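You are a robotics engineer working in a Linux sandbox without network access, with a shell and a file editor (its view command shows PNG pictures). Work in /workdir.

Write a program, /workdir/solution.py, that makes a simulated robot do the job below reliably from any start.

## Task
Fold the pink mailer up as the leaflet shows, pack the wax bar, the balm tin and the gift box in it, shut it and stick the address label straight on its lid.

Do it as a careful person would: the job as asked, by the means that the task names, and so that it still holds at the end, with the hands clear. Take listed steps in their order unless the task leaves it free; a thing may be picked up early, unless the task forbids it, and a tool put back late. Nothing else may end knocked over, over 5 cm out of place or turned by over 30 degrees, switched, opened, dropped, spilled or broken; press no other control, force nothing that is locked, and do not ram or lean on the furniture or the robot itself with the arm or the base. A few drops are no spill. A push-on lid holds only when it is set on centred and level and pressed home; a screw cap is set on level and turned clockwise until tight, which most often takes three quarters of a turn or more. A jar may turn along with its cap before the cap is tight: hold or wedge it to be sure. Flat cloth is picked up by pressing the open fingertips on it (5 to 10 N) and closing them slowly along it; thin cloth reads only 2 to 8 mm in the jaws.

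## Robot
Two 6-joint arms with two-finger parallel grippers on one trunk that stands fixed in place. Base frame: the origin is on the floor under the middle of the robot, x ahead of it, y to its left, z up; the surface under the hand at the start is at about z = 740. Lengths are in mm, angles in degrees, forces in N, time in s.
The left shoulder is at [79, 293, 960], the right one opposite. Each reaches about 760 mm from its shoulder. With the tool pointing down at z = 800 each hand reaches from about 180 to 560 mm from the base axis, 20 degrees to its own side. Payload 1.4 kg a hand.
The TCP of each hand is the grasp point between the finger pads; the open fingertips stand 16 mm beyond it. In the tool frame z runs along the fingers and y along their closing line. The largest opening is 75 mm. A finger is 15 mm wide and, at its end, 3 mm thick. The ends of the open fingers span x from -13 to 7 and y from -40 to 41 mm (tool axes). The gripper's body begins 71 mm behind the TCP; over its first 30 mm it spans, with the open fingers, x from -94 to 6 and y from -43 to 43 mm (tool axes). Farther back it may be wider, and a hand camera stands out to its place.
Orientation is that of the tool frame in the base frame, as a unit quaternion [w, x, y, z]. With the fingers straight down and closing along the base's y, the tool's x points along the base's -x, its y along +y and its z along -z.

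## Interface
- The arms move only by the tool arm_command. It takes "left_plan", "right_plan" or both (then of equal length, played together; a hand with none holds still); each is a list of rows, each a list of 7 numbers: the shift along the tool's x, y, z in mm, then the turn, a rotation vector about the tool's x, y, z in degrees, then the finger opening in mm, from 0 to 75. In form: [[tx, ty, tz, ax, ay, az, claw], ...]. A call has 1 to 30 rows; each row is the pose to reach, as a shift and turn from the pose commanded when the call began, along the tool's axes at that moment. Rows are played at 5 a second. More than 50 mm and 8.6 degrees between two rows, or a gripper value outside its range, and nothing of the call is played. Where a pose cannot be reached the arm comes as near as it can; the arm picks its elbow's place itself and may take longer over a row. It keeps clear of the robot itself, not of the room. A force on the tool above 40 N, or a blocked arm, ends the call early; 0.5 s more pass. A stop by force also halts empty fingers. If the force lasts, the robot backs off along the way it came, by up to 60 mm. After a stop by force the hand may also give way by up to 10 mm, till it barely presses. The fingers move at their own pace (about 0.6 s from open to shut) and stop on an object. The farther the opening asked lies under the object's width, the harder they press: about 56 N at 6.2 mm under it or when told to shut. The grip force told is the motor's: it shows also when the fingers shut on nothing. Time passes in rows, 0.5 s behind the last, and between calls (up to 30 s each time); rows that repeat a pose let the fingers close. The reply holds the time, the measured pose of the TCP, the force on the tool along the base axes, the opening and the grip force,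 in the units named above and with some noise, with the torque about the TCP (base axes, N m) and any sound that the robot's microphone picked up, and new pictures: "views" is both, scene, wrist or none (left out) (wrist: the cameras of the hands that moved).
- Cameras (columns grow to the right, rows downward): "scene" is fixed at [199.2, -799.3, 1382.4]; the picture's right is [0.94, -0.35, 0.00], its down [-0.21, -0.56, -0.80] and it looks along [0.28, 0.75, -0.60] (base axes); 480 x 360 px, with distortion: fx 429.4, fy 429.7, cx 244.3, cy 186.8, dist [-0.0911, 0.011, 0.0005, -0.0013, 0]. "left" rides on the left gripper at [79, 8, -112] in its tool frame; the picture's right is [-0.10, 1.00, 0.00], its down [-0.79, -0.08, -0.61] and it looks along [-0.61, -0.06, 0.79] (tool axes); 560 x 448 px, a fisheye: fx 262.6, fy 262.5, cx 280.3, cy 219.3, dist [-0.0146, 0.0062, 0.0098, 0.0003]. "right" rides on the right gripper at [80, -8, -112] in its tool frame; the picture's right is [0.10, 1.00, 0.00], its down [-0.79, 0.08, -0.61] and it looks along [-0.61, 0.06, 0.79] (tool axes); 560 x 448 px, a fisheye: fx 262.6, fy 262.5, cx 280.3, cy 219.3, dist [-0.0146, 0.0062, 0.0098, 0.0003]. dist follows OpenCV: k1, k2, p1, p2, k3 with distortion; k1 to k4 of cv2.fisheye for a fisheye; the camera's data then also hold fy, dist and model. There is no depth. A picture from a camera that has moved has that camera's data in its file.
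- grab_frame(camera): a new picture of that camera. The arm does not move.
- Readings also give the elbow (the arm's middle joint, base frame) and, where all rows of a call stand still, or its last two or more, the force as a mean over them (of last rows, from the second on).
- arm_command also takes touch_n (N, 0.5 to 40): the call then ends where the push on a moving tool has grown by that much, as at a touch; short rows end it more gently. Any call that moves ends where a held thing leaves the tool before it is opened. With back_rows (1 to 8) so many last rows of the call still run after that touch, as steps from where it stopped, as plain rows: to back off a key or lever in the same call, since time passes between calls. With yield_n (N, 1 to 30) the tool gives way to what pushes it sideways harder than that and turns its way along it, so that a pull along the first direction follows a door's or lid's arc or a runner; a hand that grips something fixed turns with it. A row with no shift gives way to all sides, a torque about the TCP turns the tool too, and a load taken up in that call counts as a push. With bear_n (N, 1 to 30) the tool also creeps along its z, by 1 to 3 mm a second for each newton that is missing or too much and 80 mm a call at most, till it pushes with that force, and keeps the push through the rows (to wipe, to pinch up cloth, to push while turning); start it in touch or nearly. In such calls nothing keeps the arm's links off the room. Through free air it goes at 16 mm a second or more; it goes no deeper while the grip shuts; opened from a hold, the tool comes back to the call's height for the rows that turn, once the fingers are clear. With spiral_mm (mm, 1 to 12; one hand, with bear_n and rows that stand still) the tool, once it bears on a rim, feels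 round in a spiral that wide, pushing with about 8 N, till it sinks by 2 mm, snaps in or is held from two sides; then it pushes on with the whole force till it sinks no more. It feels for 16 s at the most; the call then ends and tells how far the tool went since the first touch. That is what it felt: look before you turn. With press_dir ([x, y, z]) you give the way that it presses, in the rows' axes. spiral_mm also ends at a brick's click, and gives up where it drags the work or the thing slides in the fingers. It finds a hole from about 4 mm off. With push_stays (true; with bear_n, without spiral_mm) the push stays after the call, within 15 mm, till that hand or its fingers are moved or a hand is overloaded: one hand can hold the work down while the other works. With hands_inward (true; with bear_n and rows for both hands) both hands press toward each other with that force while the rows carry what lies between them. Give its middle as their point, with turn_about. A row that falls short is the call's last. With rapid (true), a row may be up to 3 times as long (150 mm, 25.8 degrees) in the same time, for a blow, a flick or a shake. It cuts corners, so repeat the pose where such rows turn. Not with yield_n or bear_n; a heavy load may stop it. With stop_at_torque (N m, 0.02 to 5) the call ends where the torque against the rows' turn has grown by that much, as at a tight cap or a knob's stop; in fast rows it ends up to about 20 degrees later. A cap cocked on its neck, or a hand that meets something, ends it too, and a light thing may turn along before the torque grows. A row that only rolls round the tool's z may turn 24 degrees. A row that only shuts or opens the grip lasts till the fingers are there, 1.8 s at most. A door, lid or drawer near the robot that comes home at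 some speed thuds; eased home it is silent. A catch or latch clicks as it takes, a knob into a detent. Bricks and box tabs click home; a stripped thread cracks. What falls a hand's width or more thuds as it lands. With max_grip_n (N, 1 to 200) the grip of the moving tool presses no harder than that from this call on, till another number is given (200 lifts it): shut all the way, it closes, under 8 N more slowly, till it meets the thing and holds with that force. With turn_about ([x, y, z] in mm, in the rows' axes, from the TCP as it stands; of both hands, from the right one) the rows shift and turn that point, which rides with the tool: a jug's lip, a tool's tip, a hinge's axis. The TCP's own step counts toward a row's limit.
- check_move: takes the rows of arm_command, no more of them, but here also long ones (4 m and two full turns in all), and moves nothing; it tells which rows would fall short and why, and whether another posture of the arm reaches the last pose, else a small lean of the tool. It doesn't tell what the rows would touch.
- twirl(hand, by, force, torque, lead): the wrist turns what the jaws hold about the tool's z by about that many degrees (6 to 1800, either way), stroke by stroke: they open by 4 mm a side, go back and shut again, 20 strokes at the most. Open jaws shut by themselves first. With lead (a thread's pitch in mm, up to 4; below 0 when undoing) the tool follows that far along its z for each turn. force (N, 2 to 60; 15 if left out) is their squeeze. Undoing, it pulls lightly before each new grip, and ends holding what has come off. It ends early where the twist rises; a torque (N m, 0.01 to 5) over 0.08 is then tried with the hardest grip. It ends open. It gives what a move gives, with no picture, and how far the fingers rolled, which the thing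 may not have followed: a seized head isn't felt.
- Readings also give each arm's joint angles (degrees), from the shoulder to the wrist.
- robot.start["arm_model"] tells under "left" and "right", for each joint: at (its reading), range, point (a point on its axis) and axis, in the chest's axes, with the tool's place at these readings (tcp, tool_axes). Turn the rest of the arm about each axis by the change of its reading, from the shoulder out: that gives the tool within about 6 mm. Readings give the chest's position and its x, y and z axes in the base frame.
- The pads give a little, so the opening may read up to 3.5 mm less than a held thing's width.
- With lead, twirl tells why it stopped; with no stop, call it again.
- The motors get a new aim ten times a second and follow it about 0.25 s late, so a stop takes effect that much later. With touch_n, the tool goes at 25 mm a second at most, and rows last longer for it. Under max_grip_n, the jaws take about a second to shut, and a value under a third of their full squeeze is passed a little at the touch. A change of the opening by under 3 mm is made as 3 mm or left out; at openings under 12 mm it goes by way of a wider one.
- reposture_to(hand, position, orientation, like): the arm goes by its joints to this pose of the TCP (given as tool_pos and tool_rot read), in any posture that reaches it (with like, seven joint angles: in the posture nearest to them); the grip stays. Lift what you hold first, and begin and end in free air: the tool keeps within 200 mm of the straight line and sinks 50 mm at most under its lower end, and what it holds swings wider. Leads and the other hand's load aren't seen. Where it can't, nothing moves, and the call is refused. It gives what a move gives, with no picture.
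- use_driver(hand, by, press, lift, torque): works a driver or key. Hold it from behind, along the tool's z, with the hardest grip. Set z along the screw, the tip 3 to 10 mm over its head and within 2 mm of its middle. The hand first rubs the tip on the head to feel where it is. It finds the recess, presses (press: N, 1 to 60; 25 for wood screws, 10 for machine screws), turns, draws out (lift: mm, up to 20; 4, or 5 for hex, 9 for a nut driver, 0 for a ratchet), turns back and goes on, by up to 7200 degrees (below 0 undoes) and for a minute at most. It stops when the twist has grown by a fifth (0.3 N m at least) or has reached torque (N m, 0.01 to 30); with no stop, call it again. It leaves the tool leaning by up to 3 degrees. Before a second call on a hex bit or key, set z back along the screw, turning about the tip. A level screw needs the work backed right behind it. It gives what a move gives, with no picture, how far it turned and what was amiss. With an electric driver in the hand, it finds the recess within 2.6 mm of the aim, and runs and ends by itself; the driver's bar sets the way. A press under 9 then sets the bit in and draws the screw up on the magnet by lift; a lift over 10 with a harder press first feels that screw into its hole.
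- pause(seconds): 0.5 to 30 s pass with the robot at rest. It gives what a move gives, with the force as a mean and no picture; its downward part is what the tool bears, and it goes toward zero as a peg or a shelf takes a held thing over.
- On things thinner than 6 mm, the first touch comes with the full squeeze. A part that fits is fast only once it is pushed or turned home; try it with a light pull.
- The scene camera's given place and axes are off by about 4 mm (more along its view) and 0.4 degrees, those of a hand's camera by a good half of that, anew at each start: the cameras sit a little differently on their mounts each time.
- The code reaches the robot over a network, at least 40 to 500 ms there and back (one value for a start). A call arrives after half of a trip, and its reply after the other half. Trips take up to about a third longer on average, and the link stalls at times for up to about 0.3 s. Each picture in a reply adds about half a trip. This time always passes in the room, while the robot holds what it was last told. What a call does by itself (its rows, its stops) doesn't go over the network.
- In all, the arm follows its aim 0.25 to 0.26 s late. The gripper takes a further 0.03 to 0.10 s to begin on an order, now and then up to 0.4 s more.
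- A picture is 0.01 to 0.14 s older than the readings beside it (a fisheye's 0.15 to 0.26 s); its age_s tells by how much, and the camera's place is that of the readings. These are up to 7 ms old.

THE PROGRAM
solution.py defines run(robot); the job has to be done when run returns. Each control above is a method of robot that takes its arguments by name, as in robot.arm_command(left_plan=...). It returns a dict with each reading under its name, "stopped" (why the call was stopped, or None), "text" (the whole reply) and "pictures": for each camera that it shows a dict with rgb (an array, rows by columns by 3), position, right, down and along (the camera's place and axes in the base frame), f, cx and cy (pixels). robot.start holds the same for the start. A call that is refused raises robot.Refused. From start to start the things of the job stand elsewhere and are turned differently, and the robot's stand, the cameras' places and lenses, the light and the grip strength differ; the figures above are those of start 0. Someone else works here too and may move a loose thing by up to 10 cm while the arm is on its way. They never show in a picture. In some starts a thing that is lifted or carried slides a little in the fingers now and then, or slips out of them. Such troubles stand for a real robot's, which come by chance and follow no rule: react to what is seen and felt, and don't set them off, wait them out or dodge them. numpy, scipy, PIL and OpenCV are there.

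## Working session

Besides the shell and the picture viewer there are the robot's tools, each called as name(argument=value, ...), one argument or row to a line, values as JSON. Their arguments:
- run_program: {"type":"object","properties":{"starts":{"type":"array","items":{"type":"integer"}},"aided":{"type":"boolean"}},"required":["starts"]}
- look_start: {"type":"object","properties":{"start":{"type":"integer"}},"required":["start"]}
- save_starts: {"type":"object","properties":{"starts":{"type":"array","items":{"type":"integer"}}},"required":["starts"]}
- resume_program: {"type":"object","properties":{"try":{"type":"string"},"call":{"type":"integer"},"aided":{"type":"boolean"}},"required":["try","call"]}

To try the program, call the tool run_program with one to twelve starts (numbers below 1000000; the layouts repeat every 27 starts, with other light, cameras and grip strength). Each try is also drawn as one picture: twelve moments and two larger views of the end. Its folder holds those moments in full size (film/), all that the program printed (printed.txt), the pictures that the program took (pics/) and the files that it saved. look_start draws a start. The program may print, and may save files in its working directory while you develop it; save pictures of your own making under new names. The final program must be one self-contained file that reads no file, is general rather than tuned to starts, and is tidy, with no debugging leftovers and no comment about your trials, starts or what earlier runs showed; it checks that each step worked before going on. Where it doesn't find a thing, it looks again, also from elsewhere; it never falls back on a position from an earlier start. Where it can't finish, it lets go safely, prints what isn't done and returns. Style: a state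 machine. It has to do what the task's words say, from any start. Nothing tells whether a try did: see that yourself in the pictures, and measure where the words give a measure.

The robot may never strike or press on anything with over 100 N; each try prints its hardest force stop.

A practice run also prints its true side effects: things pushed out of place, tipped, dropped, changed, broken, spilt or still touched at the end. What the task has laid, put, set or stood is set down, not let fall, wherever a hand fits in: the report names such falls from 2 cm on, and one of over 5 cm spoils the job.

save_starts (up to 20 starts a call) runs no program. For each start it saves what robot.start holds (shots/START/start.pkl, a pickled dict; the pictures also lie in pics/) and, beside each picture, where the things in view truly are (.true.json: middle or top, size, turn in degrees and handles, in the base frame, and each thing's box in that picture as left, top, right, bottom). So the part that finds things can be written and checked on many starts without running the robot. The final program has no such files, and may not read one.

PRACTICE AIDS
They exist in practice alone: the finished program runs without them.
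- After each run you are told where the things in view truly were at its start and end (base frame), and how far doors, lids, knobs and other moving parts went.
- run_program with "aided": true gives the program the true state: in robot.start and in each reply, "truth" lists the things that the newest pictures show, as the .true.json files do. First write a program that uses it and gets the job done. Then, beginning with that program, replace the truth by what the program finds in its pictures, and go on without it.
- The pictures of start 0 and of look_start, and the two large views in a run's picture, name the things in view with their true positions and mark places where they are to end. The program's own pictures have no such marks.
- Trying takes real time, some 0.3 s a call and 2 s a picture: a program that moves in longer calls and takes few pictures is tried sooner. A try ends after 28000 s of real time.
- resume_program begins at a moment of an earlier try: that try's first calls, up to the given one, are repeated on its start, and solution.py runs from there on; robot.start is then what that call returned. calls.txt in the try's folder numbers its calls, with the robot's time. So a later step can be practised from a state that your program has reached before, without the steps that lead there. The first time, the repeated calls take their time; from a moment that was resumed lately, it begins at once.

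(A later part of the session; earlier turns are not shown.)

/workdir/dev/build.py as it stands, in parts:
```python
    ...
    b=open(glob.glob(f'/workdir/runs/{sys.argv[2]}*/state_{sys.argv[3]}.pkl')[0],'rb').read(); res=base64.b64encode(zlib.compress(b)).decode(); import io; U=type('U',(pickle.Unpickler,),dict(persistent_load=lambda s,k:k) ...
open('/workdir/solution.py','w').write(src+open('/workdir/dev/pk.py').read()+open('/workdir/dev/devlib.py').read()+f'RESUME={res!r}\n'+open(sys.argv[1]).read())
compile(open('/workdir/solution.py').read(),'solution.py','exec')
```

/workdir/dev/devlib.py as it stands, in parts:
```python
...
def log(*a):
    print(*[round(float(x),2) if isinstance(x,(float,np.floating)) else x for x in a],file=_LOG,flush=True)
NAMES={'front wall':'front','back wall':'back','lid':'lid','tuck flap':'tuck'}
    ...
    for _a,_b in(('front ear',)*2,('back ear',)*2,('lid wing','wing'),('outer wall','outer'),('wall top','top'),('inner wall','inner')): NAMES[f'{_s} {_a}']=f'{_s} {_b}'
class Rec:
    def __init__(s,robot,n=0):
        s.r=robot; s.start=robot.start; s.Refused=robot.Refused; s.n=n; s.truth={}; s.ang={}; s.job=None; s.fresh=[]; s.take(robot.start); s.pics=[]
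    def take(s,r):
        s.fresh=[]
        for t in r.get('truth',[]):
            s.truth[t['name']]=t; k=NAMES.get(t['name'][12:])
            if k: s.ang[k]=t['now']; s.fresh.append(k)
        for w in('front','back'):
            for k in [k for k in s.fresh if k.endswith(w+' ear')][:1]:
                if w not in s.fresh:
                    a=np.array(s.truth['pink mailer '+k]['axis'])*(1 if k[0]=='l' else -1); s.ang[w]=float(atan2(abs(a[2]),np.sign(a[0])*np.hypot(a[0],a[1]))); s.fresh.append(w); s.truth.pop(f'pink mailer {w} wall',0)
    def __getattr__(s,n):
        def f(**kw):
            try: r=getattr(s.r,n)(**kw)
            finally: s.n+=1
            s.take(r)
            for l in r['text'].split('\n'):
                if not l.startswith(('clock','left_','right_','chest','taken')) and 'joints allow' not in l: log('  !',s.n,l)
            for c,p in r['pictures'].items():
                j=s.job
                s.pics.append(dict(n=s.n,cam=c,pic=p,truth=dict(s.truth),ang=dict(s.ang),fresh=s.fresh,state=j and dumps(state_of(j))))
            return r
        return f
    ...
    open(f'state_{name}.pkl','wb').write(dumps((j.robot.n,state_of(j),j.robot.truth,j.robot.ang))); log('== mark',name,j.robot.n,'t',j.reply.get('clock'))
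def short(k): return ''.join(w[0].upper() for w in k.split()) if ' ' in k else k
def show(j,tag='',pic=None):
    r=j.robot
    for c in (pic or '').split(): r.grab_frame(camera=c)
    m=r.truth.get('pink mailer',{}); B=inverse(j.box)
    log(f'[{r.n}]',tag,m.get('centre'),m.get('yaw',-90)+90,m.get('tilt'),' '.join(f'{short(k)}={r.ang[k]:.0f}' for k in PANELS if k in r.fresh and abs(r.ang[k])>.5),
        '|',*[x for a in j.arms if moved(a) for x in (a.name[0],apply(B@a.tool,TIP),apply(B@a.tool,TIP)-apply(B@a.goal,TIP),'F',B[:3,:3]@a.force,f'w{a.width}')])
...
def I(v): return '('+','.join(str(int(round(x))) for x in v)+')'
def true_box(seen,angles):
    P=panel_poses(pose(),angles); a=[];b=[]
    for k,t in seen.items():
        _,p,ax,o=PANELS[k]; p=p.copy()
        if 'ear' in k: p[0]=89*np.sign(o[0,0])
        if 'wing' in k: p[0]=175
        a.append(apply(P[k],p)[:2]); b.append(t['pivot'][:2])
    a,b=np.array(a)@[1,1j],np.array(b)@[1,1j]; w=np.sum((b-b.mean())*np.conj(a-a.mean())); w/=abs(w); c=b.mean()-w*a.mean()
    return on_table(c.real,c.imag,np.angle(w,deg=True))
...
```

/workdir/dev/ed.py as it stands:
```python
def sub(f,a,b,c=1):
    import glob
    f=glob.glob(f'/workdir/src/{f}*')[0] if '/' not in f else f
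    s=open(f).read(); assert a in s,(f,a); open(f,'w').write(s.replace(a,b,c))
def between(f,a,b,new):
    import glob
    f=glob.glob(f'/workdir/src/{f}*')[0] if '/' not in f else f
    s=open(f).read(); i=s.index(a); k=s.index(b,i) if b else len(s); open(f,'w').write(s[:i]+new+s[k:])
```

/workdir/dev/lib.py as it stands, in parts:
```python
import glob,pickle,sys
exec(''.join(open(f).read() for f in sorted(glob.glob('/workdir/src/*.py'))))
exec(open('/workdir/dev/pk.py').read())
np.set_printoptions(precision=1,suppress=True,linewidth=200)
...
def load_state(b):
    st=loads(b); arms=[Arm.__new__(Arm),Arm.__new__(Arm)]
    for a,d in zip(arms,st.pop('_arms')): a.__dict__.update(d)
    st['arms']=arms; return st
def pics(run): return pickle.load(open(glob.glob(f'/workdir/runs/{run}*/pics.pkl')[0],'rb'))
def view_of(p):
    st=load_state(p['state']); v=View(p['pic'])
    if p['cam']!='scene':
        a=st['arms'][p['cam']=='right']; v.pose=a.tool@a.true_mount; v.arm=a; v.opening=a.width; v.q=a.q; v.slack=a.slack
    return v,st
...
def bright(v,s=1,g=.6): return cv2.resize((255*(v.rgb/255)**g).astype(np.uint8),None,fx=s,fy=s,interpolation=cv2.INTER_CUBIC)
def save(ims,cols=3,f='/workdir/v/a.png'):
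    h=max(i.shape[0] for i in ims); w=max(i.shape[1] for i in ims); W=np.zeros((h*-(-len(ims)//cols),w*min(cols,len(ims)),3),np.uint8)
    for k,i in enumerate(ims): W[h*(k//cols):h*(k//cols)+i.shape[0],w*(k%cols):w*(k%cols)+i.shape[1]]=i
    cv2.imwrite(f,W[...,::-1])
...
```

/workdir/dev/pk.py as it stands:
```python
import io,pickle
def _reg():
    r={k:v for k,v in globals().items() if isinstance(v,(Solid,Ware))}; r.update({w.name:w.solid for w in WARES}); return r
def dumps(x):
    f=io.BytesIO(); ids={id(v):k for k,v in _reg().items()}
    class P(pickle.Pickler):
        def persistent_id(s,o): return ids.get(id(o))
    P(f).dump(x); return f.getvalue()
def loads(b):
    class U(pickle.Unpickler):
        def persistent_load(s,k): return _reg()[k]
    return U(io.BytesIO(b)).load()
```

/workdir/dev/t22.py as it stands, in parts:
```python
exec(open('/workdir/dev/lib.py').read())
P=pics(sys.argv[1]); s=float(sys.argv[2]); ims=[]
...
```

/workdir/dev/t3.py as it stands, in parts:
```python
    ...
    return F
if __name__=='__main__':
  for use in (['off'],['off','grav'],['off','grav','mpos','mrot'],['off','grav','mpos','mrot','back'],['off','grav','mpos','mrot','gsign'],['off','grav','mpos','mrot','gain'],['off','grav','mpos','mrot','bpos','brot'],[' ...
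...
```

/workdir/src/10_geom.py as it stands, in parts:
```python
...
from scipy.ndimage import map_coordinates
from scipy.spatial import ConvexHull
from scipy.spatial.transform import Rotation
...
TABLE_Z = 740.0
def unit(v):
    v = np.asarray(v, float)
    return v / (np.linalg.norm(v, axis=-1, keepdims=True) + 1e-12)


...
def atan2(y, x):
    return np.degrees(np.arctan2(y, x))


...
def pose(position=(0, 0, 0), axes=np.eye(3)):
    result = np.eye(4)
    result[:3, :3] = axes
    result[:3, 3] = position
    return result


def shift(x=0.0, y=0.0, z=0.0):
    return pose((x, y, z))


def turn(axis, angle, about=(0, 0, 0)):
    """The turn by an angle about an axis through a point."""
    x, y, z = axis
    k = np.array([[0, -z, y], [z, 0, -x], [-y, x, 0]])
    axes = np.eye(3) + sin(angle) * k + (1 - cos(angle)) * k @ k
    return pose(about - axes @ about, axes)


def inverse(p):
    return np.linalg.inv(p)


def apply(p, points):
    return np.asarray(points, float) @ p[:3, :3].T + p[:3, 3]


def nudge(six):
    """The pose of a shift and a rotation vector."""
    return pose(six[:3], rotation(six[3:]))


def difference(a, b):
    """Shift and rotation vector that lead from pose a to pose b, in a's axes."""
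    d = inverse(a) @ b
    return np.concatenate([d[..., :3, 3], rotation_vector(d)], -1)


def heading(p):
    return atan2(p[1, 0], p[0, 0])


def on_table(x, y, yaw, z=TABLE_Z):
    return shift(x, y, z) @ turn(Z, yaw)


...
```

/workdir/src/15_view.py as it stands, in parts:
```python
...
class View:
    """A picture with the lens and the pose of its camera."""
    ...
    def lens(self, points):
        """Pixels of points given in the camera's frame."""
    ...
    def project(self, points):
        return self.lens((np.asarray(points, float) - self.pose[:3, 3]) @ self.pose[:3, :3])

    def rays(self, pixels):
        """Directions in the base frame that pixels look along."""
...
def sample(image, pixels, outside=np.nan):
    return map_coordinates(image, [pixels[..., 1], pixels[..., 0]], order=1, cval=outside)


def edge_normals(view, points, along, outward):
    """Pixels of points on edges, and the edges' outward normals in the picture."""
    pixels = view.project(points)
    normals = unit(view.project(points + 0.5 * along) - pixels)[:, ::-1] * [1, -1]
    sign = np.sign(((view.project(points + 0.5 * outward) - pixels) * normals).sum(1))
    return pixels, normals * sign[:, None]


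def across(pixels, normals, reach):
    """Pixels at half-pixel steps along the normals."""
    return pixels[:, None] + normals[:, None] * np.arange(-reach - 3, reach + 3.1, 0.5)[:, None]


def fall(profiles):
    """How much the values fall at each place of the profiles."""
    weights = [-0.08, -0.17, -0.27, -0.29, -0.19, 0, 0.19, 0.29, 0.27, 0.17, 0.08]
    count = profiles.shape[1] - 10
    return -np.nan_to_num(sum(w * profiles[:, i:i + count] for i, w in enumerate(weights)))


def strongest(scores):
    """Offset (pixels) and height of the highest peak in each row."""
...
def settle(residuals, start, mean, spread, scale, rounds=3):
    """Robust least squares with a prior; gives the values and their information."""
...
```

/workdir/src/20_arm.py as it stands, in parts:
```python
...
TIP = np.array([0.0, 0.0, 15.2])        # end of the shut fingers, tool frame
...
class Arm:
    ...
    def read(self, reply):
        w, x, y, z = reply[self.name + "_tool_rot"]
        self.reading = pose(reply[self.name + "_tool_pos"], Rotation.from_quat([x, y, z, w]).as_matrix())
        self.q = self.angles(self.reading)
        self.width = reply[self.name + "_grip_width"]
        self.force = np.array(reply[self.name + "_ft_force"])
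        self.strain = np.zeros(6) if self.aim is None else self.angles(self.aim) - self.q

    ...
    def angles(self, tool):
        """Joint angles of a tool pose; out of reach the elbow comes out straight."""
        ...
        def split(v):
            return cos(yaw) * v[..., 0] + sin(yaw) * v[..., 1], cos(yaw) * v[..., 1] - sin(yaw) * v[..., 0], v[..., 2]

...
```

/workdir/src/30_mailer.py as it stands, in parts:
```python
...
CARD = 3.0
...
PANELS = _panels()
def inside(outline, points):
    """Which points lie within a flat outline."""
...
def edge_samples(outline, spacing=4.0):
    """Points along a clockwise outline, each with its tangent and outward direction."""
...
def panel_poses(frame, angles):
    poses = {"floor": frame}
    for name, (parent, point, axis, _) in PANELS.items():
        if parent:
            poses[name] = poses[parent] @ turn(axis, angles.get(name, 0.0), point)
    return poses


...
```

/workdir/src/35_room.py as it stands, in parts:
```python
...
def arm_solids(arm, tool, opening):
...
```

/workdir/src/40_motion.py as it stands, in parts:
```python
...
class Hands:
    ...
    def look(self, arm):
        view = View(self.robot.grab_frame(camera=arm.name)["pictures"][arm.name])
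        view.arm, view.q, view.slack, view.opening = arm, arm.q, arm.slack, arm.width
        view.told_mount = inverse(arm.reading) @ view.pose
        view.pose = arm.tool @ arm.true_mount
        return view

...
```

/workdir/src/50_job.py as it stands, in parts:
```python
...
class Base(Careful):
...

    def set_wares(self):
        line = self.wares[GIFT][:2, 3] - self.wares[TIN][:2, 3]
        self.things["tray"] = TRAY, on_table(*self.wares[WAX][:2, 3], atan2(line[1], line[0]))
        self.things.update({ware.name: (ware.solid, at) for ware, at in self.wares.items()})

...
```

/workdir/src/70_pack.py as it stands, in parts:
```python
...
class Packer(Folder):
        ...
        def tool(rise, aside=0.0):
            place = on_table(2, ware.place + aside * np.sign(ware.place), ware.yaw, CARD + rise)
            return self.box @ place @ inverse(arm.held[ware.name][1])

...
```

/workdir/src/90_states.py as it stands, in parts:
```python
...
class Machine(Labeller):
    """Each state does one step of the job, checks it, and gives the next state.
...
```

View /workdir/v/a.png

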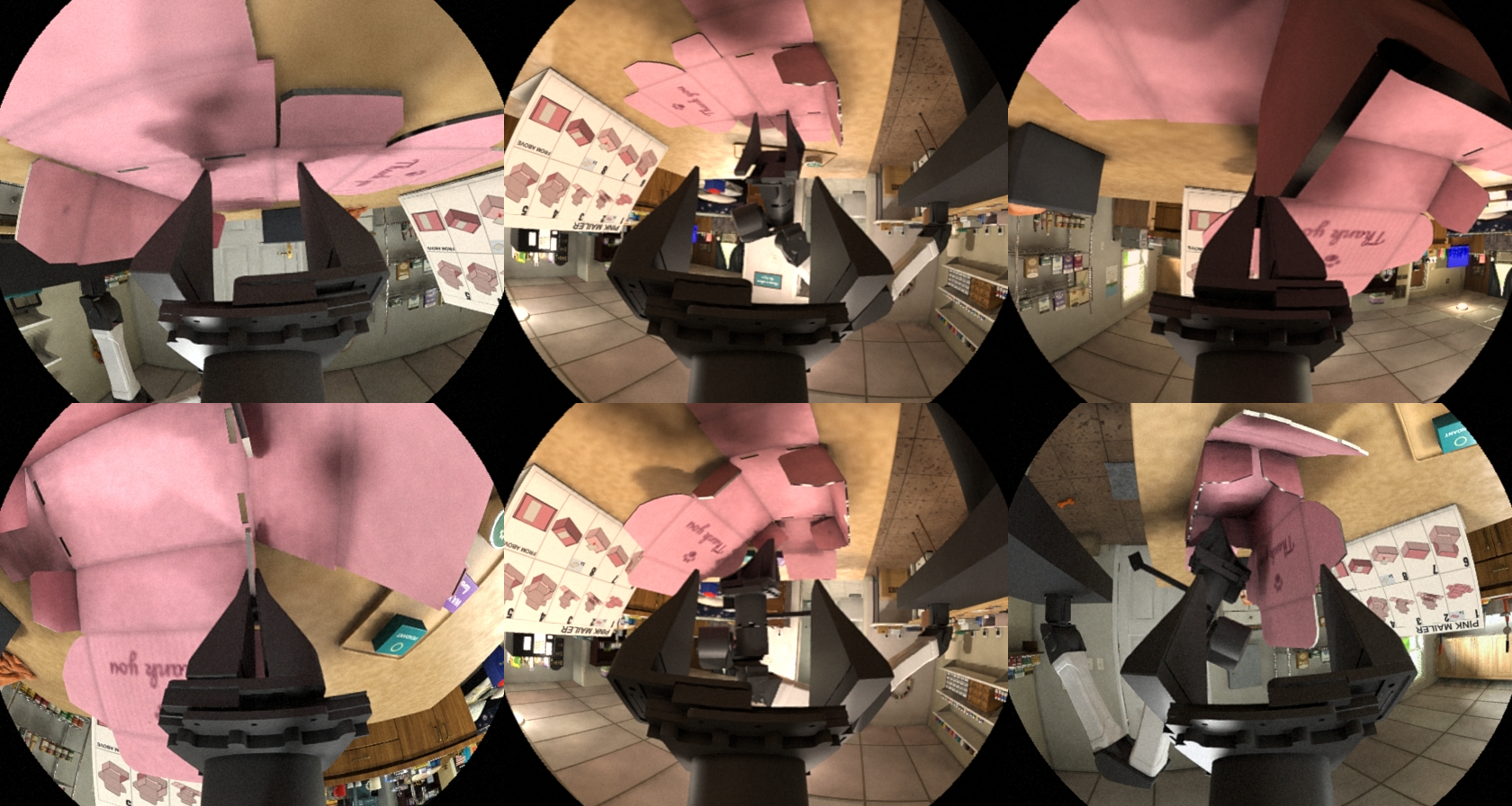

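```bash
cd /workdir && cat > src/37_track.py <<'E'


# ---------------------------------------------------------------- seeing how the mailer stands

def _panel_map():
    """The number of the panel at each half millimetre of the blank."""
    grid = np.stack(np.meshgrid(*[np.arange(-300, 300, 0.5) + 0.25] * 2, indexing="ij"), -1)
    return sum(inside(panel[3], grid) * (i + 1) for i, panel in enumerate(PANELS.values())).astype(np.int8) - 1


PANEL_MAP = _panel_map()
RIM = np.vstack([edge_samples(panel[3]) for panel in PANELS.values()])
RIM_PANEL = np.hstack([[i] * len(edge_samples(panel[3])) for i, panel in enumerate(PANELS.values())])


def stacked(frame, angles):
    return np.array(list(panel_poses(frame, angles).values()))


def ramp(values, low, high):
    return np.clip((values - low) / (high - low), 0, 1)


def nearness(view, solids):
    """For each pixel, how far off the nearest of the solids is."""
    result = np.full(view.light.shape, 1e4, np.float32)
    clouds = [apply(inverse(view.pose) @ at, solid.points) for solid, at in solids]
    for cloud in sorted(clouds, key=lambda cloud: -np.linalg.norm(cloud, axis=1).min()):
        ahead = cloud[cloud[:, 2] > 0]
        if len(ahead) > 2:
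            cv2.fillConvexPoly(result, cv2.convexHull(view.lens(ahead).astype(np.int32)), np.linalg.norm(cloud, axis=1).min())
    return cv2.erode(result, np.ones((7, 7)))


class Sight:
    """A view, made ready to be compared with the mailer's panels."""

    STRIDE = 3

    def __init__(self, view, obstacles):
        self.view, self.free = view, nearness(view, obstacles)
        red, green, blue = np.moveaxis(cv2.GaussianBlur(view.rgb, (0, 0), 0.7), -1, 0)
        self.card = (ramp((red + blue - 2 * green) / (red + green + blue + 30), 0.03, 0.08)
                     * ramp((blue - green) / (red + 10), -0.14, -0.08) * ramp(red - blue, 0, 10) * ramp(red, 40, 60))
        self.other = (1 - self.card) * ramp(view.light, 45, 65)
        self.shade = np.log(view.light + 15)
        pixels = np.argwhere((self.free > 120)[::self.STRIDE, ::self.STRIDE])[:, ::-1] * self.STRIDE
        votes = sample(self.card - self.other, pixels, 0)
        self.pixels, self.votes = pixels[votes != 0], votes[votes != 0] * self.STRIDE**2
        self.rays = view.rays(self.pixels) @ view.pose[:3, :3]
        self.reach = sample(self.free, self.pixels, 0)

    def depths(self, poses, rays):
        """How far off the rays (in the camera's frame) meet each panel."""
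        cameras = (inverse(poses) @ self.view.pose).astype(np.float32)
        origin, way = cameras[:, :3, 3:], cameras[:, :3, :3] @ rays.T.astype(np.float32)
        depth = (CARD * (origin[:, 2] > CARD / 2) - origin[:, 2]) / (way[:, 2] + 1e-9)
        i, j = np.clip(2 * (origin[:, :2] + depth[:, None] * way[:, :2]) + 600, 0, 1199).astype(int).transpose(1, 0, 2)
        return np.where((depth > 0) & (PANEL_MAP[i, j] == np.arange(len(poses))[:, None]), depth, 1e5)

    def covered(self, poses):
        return self.votes[self.depths(poses, self.rays).min(0) < self.reach]

    def rim(self, poses):
        """Points, tangents and outward directions of the rims of the faces that are turned to the camera."""
        rim = RIM.copy()
        rim[:, 0, 2] = CARD * ((inverse(poses) @ self.view.pose)[RIM_PANEL, 2, 3] > CARD / 2)
        points, along, outward = np.moveaxis(rim @ poses[RIM_PANEL, :3, :3].transpose(0, 2, 1), 1, 0)
        return points + poses[RIM_PANEL, :3, 3], along, outward

    def edges(self, poses, reach):
        """The rim points that should show: their numbers, where an edge was found, its normal and clarity, their length."""
        view, (points, along, outward) = self.view, self.rim(poses)
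        local = apply(inverse(view.pose), points)
        distance, ray = np.linalg.norm(local, axis=1), unit(local)
        aside = unit(np.cross(ray, along @ view.pose[:3, :3]))
        slant = (aside * (outward @ view.pose[:3, :3])).sum(1)
        within, beyond = [self.depths(poses, unit(ray + k * aside * np.sign(slant)[:, None])) for k in (-0.012, 0.012)]
        pixels, normals = edge_normals(view, points, along, outward)
        which = np.flatnonzero((within.argmin(0) == RIM_PANEL) & (within.min(0) < 1e4) & (distance > 70)
                               & (beyond.min(0) > distance + 6 + 0.02 * distance / (np.abs(slant) + 0.01))
                               & (distance < sample(self.free, pixels, 0)) & (ray[:, 2] > 0.55))
        pixels, normals = pixels[which], normals[which]
        line = across(pixels, normals, reach)
        card = sample(self.card, line, 0)
        ending = np.maximum(fall(sample(view.pink, line)), 0) / 0.07
        shading = np.abs(fall(sample(self.shade, line))) / 0.22
        shading *= np.where(beyond.min(0)[which, None] < 1e4, reach < 7, 1 - card[:, 10:])
        offset, clarity = strongest(np.hypot(ending, shading) * card[:, :-10])
        length = np.linalg.norm(view.project((points + 4 * along)[which]) - pixels, axis=1)
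        return which, pixels + normals * offset[:, None], normals, clarity, np.minimum(length, 6)

    def score(self, poses):
        """How well the picture bears the panels out, as an area in pixels."""
        *_, clarity, length = self.edges(poses, 2.5)
        return self.covered(poses).sum() + 5 * length @ (ramp(clarity, 0.25, 0.75) - 0.55)


class Tracker:
    """Fits the mailer's place and folds to pictures, beginning with what is expected."""

    def __init__(self, sights, box, angles):
        self.sights, self.box, self.angles = sights, box, dict(angles)
        self.expected = {name: angles.get(name, 0.0) for name in PANELS if name != "floor"}

    def overlap(self, box):
        return sum(sight.covered(stacked(box, self.angles)).sum() for sight in self.sights)

    def share(self):
        """The share of card in what should show card."""
        votes = np.hstack([sight.covered(stacked(self.box, self.angles)) for sight in self.sights])
        return votes[votes > 0].sum() / (np.abs(votes).sum() + 100)

    def slide(self, *sizes):
        moves = [shift(x) for x in (-1, 1)] + [shift(y=y) for y in (-1, 1)] + [turn(Z, a) for a in (-0.5, 0.5)]
        best = self.overlap(self.box)
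        for size in sizes:
            for _ in range(8):
                options = [self.box @ np.linalg.matrix_power(move, size) for move in moves]
                scores = [self.overlap(box) for box in options]
                if max(scores) <= best:
                    break
                best, self.box = max(scores), options[np.argmax(scores)]

    def swing(self, name, options):
        def merit(angle):
            poses = stacked(self.box, {**self.angles, name: angle})
            sunk = TABLE_Z - self.sights[0].rim(poses)[0][:, 2].min()
            return (sum(sight.score(poses) for sight in self.sights) - 100 * max(sunk - 4, 0)
                    - min(4 * abs(angle - self.expected[name]), 100))

        self.angles[name] = max(options, key=merit)

    def refine(self, reach):
        """Least squares on the edges; each camera may be a little off, too."""
        names, found = list(self.expected), []
        for sight in self.sights:
            which, pixels, normals, clarity, length = sight.edges(stacked(self.box, self.angles), reach)
            found.append((which, pixels, normals * (np.sqrt(length / 4) * ramp(clarity, 0.35, 0.8))[:, None]))

        def misses(x):
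            self.box, self.angles = on_table(*x[:3]), dict(zip(names, x[3:]))
            poses, parts = stacked(self.box, self.angles), []
            for sight, six, (which, pixels, normals) in zip(self.sights, x[3 + len(names):].reshape(-1, 6), found):
                sight.view.pose = sight.view.reckoned @ nudge(six)
                parts.append(((sight.view.project(sight.rim(poses)[0][which]) - pixels) * normals).sum(1))
            return np.hstack(parts) / (0.6 + 0.25 * reach)

        start = np.r_[self.box[:2, 3], heading(self.box), [self.angles.get(name, 0.0) for name in names],
                      np.ravel([difference(sight.view.reckoned, sight.view.pose) for sight in self.sights])]
        folds = [self.expected[name] if abs(angle - self.expected[name]) < 6 else angle for name, angle in zip(names, start[3:])]
        mean = np.r_[start[:3], folds, np.zeros(6 * len(self.sights))]
        spread = np.r_[10, 10, 4, [4 if abs(angle) > 3 else 0.5 for angle in folds],
                       np.ravel([np.repeat((1.0, 0.25), 3) * (1 + 2 * sight.view.arm.holding) for sight in self.sights])]
        misses(settle(misses, start, mean, spread, 0.7, 2)[0])

    def fit(self, unsure):
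        self.slide(*((24, 12, 6, 3) if self.share() < 0.85 else (6, 3)))
        for name in self.expected:
            if name in unsure:
                self.swing(name, np.arange(-48 if name == "lid" else 0, 125, 4))
        self.slide(3)
        for reach in (8, 5):
            self.refine(reach)
        for name, angle in dict(self.angles).items():
            if name in unsure:
                self.swing(name, np.r_[angle, -48 if name == "lid" else 0:125:4])
            elif abs(angle) > 3:
                self.swing(name, angle + np.r_[0, -12:13:6])
        for reach in (5, 3, 2.5):
            self.refine(reach)
        return self
E
python3 - <<'E'
import sys; sys.path.insert(0,'/workdir/dev')
from ed import *
sub('40',"view.pose = arm.tool @ arm.true_mount","view.pose = view.reckoned = arm.tool @ arm.true_mount")
sub('/workdir/dev/lib.py',"v.pose=a.tool@a.true_mount","v.pose=v.reckoned=a.tool@a.true_mount")
sub('50',"    def set_wares(",'''    def obstacles(self, viewer):
        """The placed solids that may hide something from a hand's camera."""
        solids = [at for arm in self.arms for name, at in arm_solids(arm, arm.tool, arm.width).items()
                  if arm is not viewer or name not in ("camera", "wrist", "wrist motor")]
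        return solids + [at for name, at in self.things.items() if name != "tray"]

    def set_wares(''')
E
cat > dev/tr.py <<'E'
# tr.py run [mode] [indices to draw]: tracker against truth
exec(open('/workdir/dev/lib.py').read())
import time,multiprocessing as mp
d=open('/workdir/dev/devlib.py').read(); exec(d[d.index('NAMES='):d.index('class Rec')]); exec(d[d.index('def true_box'):d.index('def why')]); exec(d[d.index('def short'):d.index('def show')])
def job(p):
    j=Machine.__new__(Machine); j.__dict__.update(load_state(p['state'])); j.left,j.right=j.arms; j.__dict__.setdefault('things',{}); return j
def truth(G,j):
    an=dict(j.angles); an.update(G[-1]['ang']); seen={}
    for p in G: seen.update({k:t for n,t in p['truth'].items() for k in [NAMES.get(n[12:])] if k in p['fresh']})
    fresh={k for p in G for k in p['fresh']}
    for k,t in seen.items():
        par=PANELS[k][0]
        if par not in seen and par[-5:]=='outer' and len(seen)>2:
            B=true_box({n:u for n,u in seen.items() if not(n.startswith(par[:-5]) and n[-3:] in('top','ner'))},an); q=apply(inverse(B),t['pivot']); an[par]=atan2(q[2]-1.5,abs(q[1])-93.3); fresh.add(par)
    return (j.gauge@true_box(seen,an) if len(seen)>2 else j.box),an,fresh
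def groups(P):
    G=[]
    for i,p in enumerate(P):
        if p['cam']=='scene' or not p['state'] or 'gauge' not in loads(p['state']): continue
        if G and p['n']-P[G[-1][-1]]['n']<=1 and len(G[-1])<2: G[-1].append(i)
        else: G.append([i])
    return G
def one(a):
    r,g,mode,draw=a; G=[PP[r][i] for i in g]; j=job(G[0]); B,an,fresh=truth(G,j); t0=time.process_time(); S=[]
    for p in G:
        v=view_of(p)[0]; v.arm=j.arms[p['cam']=='right']; low=apply(v.arm.tool,TIP)[2]<850 or v.arm.width<60
        if low and 'f' in mode: continue
        v.arm.holding=low; S.append(Sight(v,j.obstacles(v.arm)))
    if all(s.view.arm.holding for s in S): return
    box=j.box; pri=dict(j.angles); rs=np.random.RandomState(g[0]); uns=[k for k in fresh if abs(an[k]-pri.get(k,0))>14]
    if 'u' in mode: uns=[k for k in pri if abs(pri[k])>10 and abs(pri[k]-90)>3]+uns
    if 'p' in mode: box=box@shift(*rs.randn(2)*8)@turn(Z,rs.randn()*4); pri.update({k:pri.get(k,0)+rs.randn()*10 for k in uns})
    if 'P' in mode: box=box@pose(100*unit(np.r_[rs.randn(2),0]))@turn(Z,rs.randn()*12)
    T=Tracker(S,box,pri).fit(uns); e=difference(B,T.box)[[0,1,5]]
    txt=f"{r[:3]} {g} {''.join(s.view.arm.name[0].upper() if not s.view.arm.holding else s.view.arm.name[0] for s in S)} {e} sh{T.share():.2f} {time.process_time()-t0:.0f}s "+' '.join(f'{short(k)}={T.angles[k]:.0f}/{an[k]:.0f}' for k in PANELS if k in fresh and abs(T.angles[k]-an[k])>3)
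    ims=[]
    if draw:
        for s in S:
            im=bright(s.view,2,.8); im[cv2.resize(s.free,None,fx=2,fy=2)<300]//=2; w,px,n,c,l=s.edges(stacked(T.box,T.angles),2.5)
            for q,cc in zip(s.view.project(s.rim(stacked(T.box,T.angles))[0][w]),c): cv2.circle(im,tuple(np.round(q*2+.5).astype(int)),1,(0,255,0) if cc>.5 else (0,0,255),-1)
            ims.append(im[:560,200:920])
    return txt,e,ims
if __name__=='__main__':
    PP={r:pics(r) for r in sys.argv[1].split(',')}; mode=sys.argv[2]; D=[int(x) for x in sys.argv[3:]]
    A=[(r,g,mode,bool(D)) for r in PP for g in groups(PP[r]) if not D or g[0] in D]
    with mp.get_context('fork').Pool() as p: R=[x for x in p.map(one,A,1) if x]
    for t,e,_ in R:
        if 'q' not in mode or '/' in t or np.abs(e).max()>3: print(t)
    print(len(R),'rms',np.sqrt(np.mean([e**2 for _,e,_ in R],0)).round(2),'med',np.median([abs(e) for _,e,_ in R],0))
    if D: save([i for x in R for i in x[2]],2)
E
export OMP_NUM_THREADS=1 OPENBLAS_NUM_THREADS=1; time python3 dev/tr.py 053_start5,053_start17 f
```

```text
053 [18] L [ 1.4 -0.3 -0.3] sh0.99 0s 
053 [19] R [0.5 1.  0.1] sh0.99 0s 
053 [20, 21] LR [-1.   0.6 -0.1] sh0.99 1s 
053 [22, 23] LR [-0.2  1.3  0.1] sh0.99 1s 
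053 [24, 25] LR [-0.8  1.1 -0.1] sh0.99 1s 
053 [26, 27] R [-0.   1.9 -0.2] sh0.99 0s 
053 [28, 29] R [3.3 3.3 0. ] sh0.98 1s front=77/81
053 [30, 31] R [ 0.1  1.7 -0. ] sh0.99 1s 
053 [32, 33] R [ 1.1  2.8 -0.3] sh0.99 1s 
053 [34, 35] L [-2.  -0.2 -0.2] sh0.99 1s RBE=67/90
053 [36, 37] L [-1.4  1.9 -0.2] sh0.99 1s LFE=87/82
053 [38, 39] L [-1.6  1.2  0.1] sh0.99 1s LFE=85/82
053 [40, 41] L [-1.8  0.7  0.1] sh0.99 1s LFE=85/82
053 [42, 43] L [-2.7 -1.  -0.3] sh0.99 1s 
053 [44, 45] R [ 1.9  1.7 -0.3] sh0.99 1s 
053 [46, 47] R [-0.2  3.2 -0.3] sh0.99 1s 
053 [48, 49] R [0.2 1.1 0.2] sh0.98 1s LO=48/41
053 [50, 51] L [-2.2  0.2 -0.2] sh0.98 1s RFE=84/90 RO=41/30
053 [18] L [ 1.5 -2.   0.1] sh0.99 0s 
053 [19] R [ 0.9 -0.3  0.4] sh0.99 0s 
053 [20, 21] LR [-1.2  0.1 -0.1] sh0.99 1s 
053 [22, 23] LR [-0.6  0.3 -0.1] sh1.00 1s 
053 [24, 25] R [-0.3  1.2 -0.1] sh0.99 0s 
053 [26, 27] R [2.7 2.1 0.1] sh0.96 0s front=71/82
053 [28, 29] R [-0.4  0.6 -0.4] sh0.99 1s RFE=87/83
053 [30, 31] R [-0.2  2.1 -0.4] sh0.99 1s 
053 [32, 33] L [-2.1 -0.3 -0.4] sh0.99 1s RBE=75/90
053 [34, 35] L [-1.6  0.7 -0. ] sh0.99 1s LFE=86/81
053 [36, 37] L [-1.  -0.2 -0.2] sh0.99 1s LFE=84/81
053 [38, 39] L [-0.9 -0.1 -0.3] sh0.99 1s LFE=84/81
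053 [40, 41] L [-2.  -1.1  0.1] sh0.99 1s 
053 [42, 43] R [ 1.6 -0.2 -0.5] sh0.99 1s 
053 [44, 45] R [-1.2  2.7 -0.2] sh0.98 1s 
053 [46, 47] R [-1.1  0.5  0.1] sh0.96 1s 
053 [48, 49] L [ 0.3 -1.1  0. ] sh0.99 3s RFE=83/89 RO=43/0
35 rms [1.4 1.5 0.2] med [1.1 1.1 0.2]
real	0m18.230s
user	0m31.564s
sys	0m0.353s
```

```bash
cd /workdir && export OMP_NUM_THREADS=1 OPENBLAS_NUM_THREADS=1; for m in q fupq fPq; do echo "== $m"; python3 dev/tr.py 053_start5,053_start17 $m | cut -c5-120| awk '/rms/ || /=[-0-9]+\// || 1' | python3 -c "
import sys,re
for l in sys.stdin:
    e=[abs(float(x)) for x in re.findall(r'\[([^\]]*)\]',l)[1].split()] if 'rms' not in l else [9]
    if max(e)>3.5 or any(abs(int(a)-int(b))>7 for a,b in re.findall(r'=(-?\d+)/(-?\d+)',l)): print(l,end='')
"; done; python3 dev/tr.py 053_start17 f 26 48 >/dev/null
```

```text
== q
[50, 51] Lr [-0.7  0.5 -0.1] sh0.99 2s RFE=98/90
== fupq
[28, 29] R [3.9 3.1 0.2] sh0.98 2s 
[34, 35] L [-2.2 -0.2 -0.2] sh0.99 3s RBE=78/90
[42, 43] L [-2.8 -0.9 -0.2] sh0.99 6s RFE=92/84
[44, 45] R [ 1.9  1.6 -0.2] sh0.99 5s LFE=100/82
[48, 49] R [-3.9  0.3  0.7] sh0.98 4s LFE=62/82 LO=127/41
[50, 51] L [-2.2  0.  -0.1] sh0.99 4s RFE=98/90 RO=26/30
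[36, 37] L [-0.8 -0.1 -0.2] sh0.99 5s RFE=92/83
[42, 43] R [ 1.8 -0.4 -0.4] sh0.99 4s LFE=93/81
[48, 49] L [  1.1 -44.6   0.4] sh0.98 4s back=37/41 LO=20/37 RFE=94/89 RBE=108/74 RO=60/0
== fPq
[28, 29] R [3.8 3.3 0.1] sh0.98 1s 
[34, 35] L [-2.  -0.2 -0.2] sh0.99 2s RBE=67/90
[46, 47] R [25.1 17.5  7.9] sh0.99 2s front=54/70 back=33/41 RO=54/41
[48, 49] R [-0.   0.9  0.3] sh0.98 2s LO=49/41
[50, 51] L [-2.2  0.2 -0.2] sh0.98 1s RFE=84/90 RO=41/30
[46, 47] R [ 8.8 11.   2.8] sh0.95 1s 
[48, 49] L [40.3 10.5 24.8] sh0.93 3s front=73/92 back=72/41 RFE=83/89 RBE=92/74 RO=113/0
```

View /workdir/v/a.png

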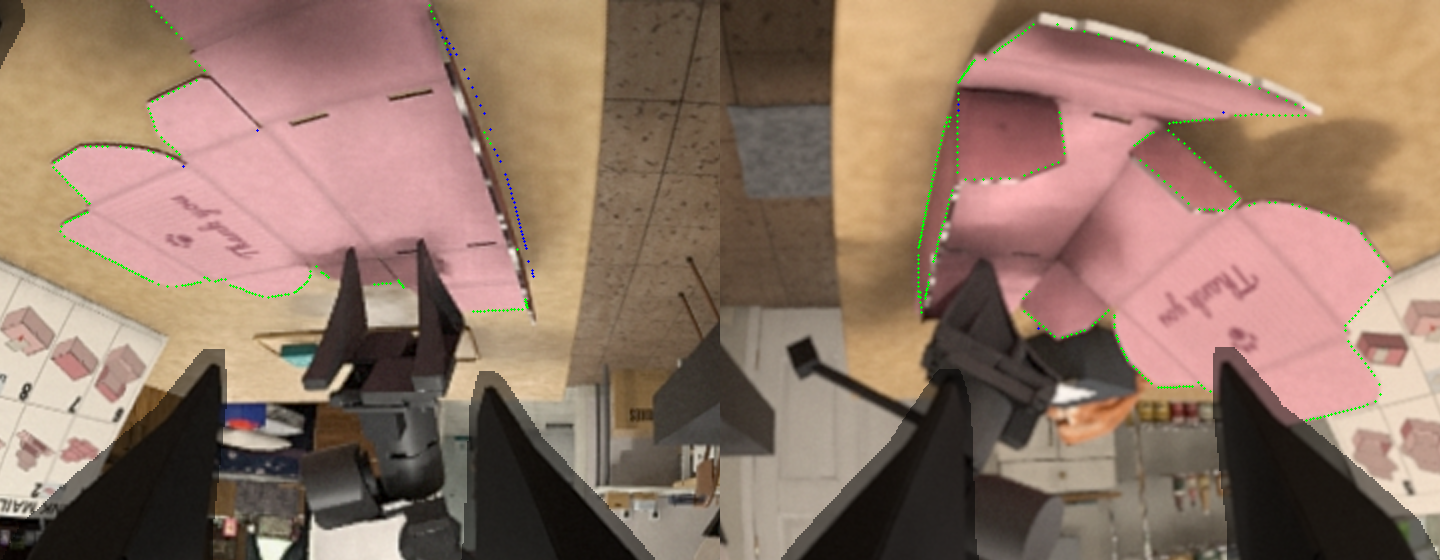

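```bash
cd /workdir && python3 - <<'E'
import sys; sys.path.insert(0,'/workdir/dev')
from ed import *
sub('10',"from scipy.spatial import ConvexHull","from scipy.spatial import ConvexHull, cKDTree")
sub('37',"""        which = np.flatnonzero((within.argmin(0) == RIM_PANEL) & (within.min(0) < 1e4) & (distance > 70)
""","""        neighbours = np.r_[distance, np.inf][cKDTree(pixels).query(pixels, 12, distance_upper_bound=5)[1]]
        which = np.flatnonzero((within.argmin(0) == RIM_PANEL) & (within.min(0) < 1e4) & (distance > 70)
                               & (neighbours.min(1) > distance - 25)
""")
sub('/workdir/dev/tr.py',"if 'q' not in mode or '/' in t or np.abs(e).max()>3: print(t)","if 'q' not in mode or np.abs(e).max()>3.5 or any(abs(int(a)-int(b))>7 for a,b in re.findall(r'=(-?\\d+)/(-?\\d+)',t)): print(t)")
sub('/workdir/dev/lib.py',"import glob,pickle,sys","import glob,pickle,sys,os\nos.environ.update(OMP_NUM_THREADS='1',OPENBLAS_NUM_THREADS='1')")
E
for m in q upq Pq; do echo "== $m"; python3 dev/tr.py 053_start5,053_start17 $m; done; echo late; python3 dev/tr.py 041,042,047,049,050,051 a
```

```text
== q
35 rms [1.  1.1 0.2] med [0.9 0.7 0.1]
== upq
053 [50, 51] Lr [-0.2  0.1  0.3] sh0.99 7s RFE=98/90
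053 [48, 49] Lr [  1.2 -12.2   0.6] sh0.94 11s LO=32/37 RFE=-2/89 RBE=88/74
35 rms [1.2 2.3 0.2] med [0.9 0.7 0.1]
== Pq
053 [44, 45] lR [-1.1  1.9 -0.3] sh0.98 4s LFE=91/81
35 rms [1.1 1.  0.2] med [0.9 0.7 0.1]
late
041 [0, 1] Rl [ 1.9  1.8 -0. ] sh0.98 3s LFE=96/90 RT=84/88
041 [4, 5] lR [ 2.   0.8 -0.3] sh0.90 4s LT=80/90
041 [6, 7] lR [ 2.   0.2 -0.1] sh0.92 3s LT=78/90 RFE=84/90 RI=101/92
041 [8, 9] Rl [ 2.   0.3 -0.1] sh0.92 4s LT=78/90 RFE=79/90 RI=101/92
041 [12, 13] lR [ 1.1  0.9 -0. ] sh0.95 2s 
041 [14, 15] lR [0.8 0.8 0.2] sh0.93 2s RT=98/88
041 [16, 17] Rl [0.8 0.8 0.1] sh0.93 2s RT=96/88
041 [20, 21] lR [ 1.4 -0.7  0. ] sh0.88 2s LO=76/90 RO=98/90 RT=98/88
041 [22, 23] lR [ 1.6  0.5 -0.1] sh0.87 3s LO=83/90
041 [24, 25] Rl [1.3 0.  0.2] sh0.87 3s LO=83/90
047 [0, 1] LR [2.  0.2 0.3] sh0.95 4s 
047 [2, 3] LR [1.5 0.  0.3] sh0.95 3s 
049 [1, 2] lR [-0.8 -0.2  0.1] sh0.99 3s tuck=119/105 LW=81/89 RW=102/88 RO=86/90
049 [5] L [-0.4  0.1 -0.3] sh0.99 2s LT=105/88 RO=96/90
050 [0, 1] Lr [-0.2  1.  -0.1] sh0.99 3s lid=88/91 RT=101/89
050 [2, 3] Lr [-1.8  1.  -0.1] sh0.99 2s RT=101/89
050 [4] L [ 0.5 -1.6 -0.1] sh0.99 1s RT=101/89 RI=96/90
050 [5, 6] Lr [ 0.5 -1.7 -0.1] sh0.99 4s RT=101/89
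18 rms [1.4 0.9 0.2] med [1.3 0.7 0.1]
```

```bash
cd /workdir && cat > dev/t22.py <<'E'
# t22.py scale cols x0,y0,x1,y1 run:i,i ...
exec(open('/workdir/dev/lib.py').read())
s=float(sys.argv[1]); c=(np.array(eval(sys.argv[3]))*s).astype(int); ims=[]
for a in sys.argv[4:]:
    r,ii=a.split(':'); P=pics(r)
    for i in ii.split(','): ims.append(bright(View(P[int(i)]['pic']),s,1)[c[1]:c[3],c[0]:c[2]])
save(ims,int(sys.argv[2]))
E
python3 dev/t22.py 1.2 4 130,0,430,260 052_start0:18 052_start5:18 052_start8:18 052_start17:18 052_start15:18 041:2,3,11,19,6,14,22
```

```text
Traceback (most recent call last):
  File "/workdir/dev/t22.py", line 5, in <module>
    r,ii=a.split(':'); P=pics(r)
                         ~~~~^^^
  File "<string>", line 11, in pics
IndexError: list index out of range
```

View /workdir/v/a.png

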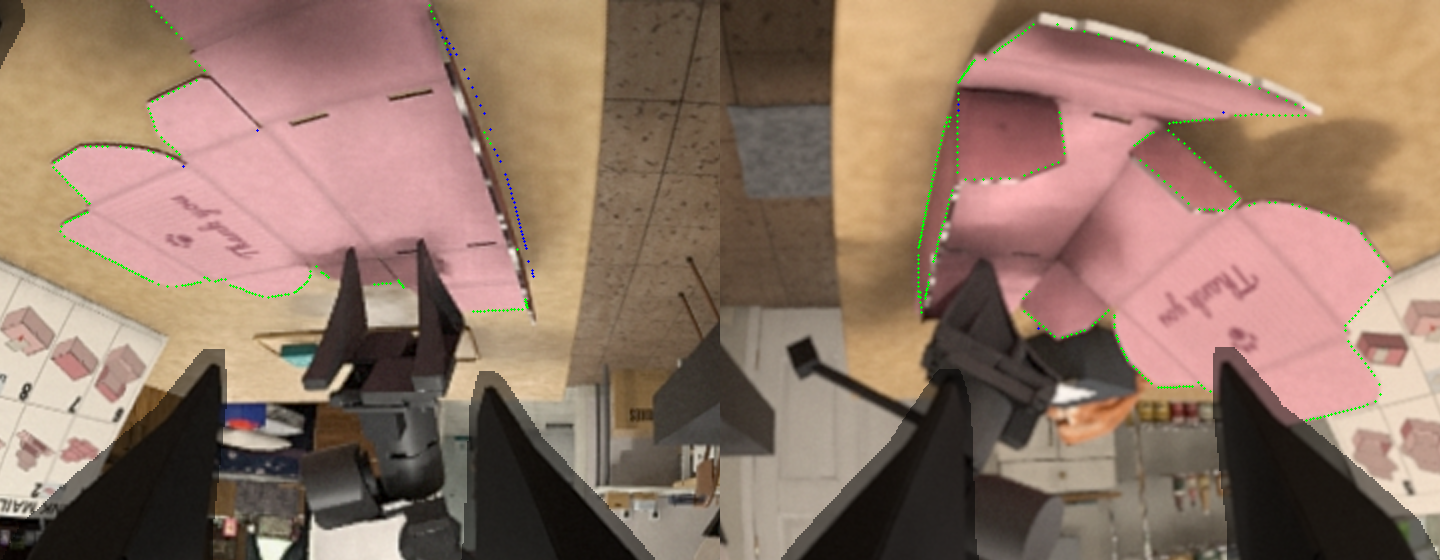

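```bash
cd /workdir && python3 dev/t22.py 1.2 4 130,0,430,260 053_start0:18 053_start5:18 053_start8:18 053_start17:18 041:2,3,11,19,6,14,22,25
```

```text
(no output)
```

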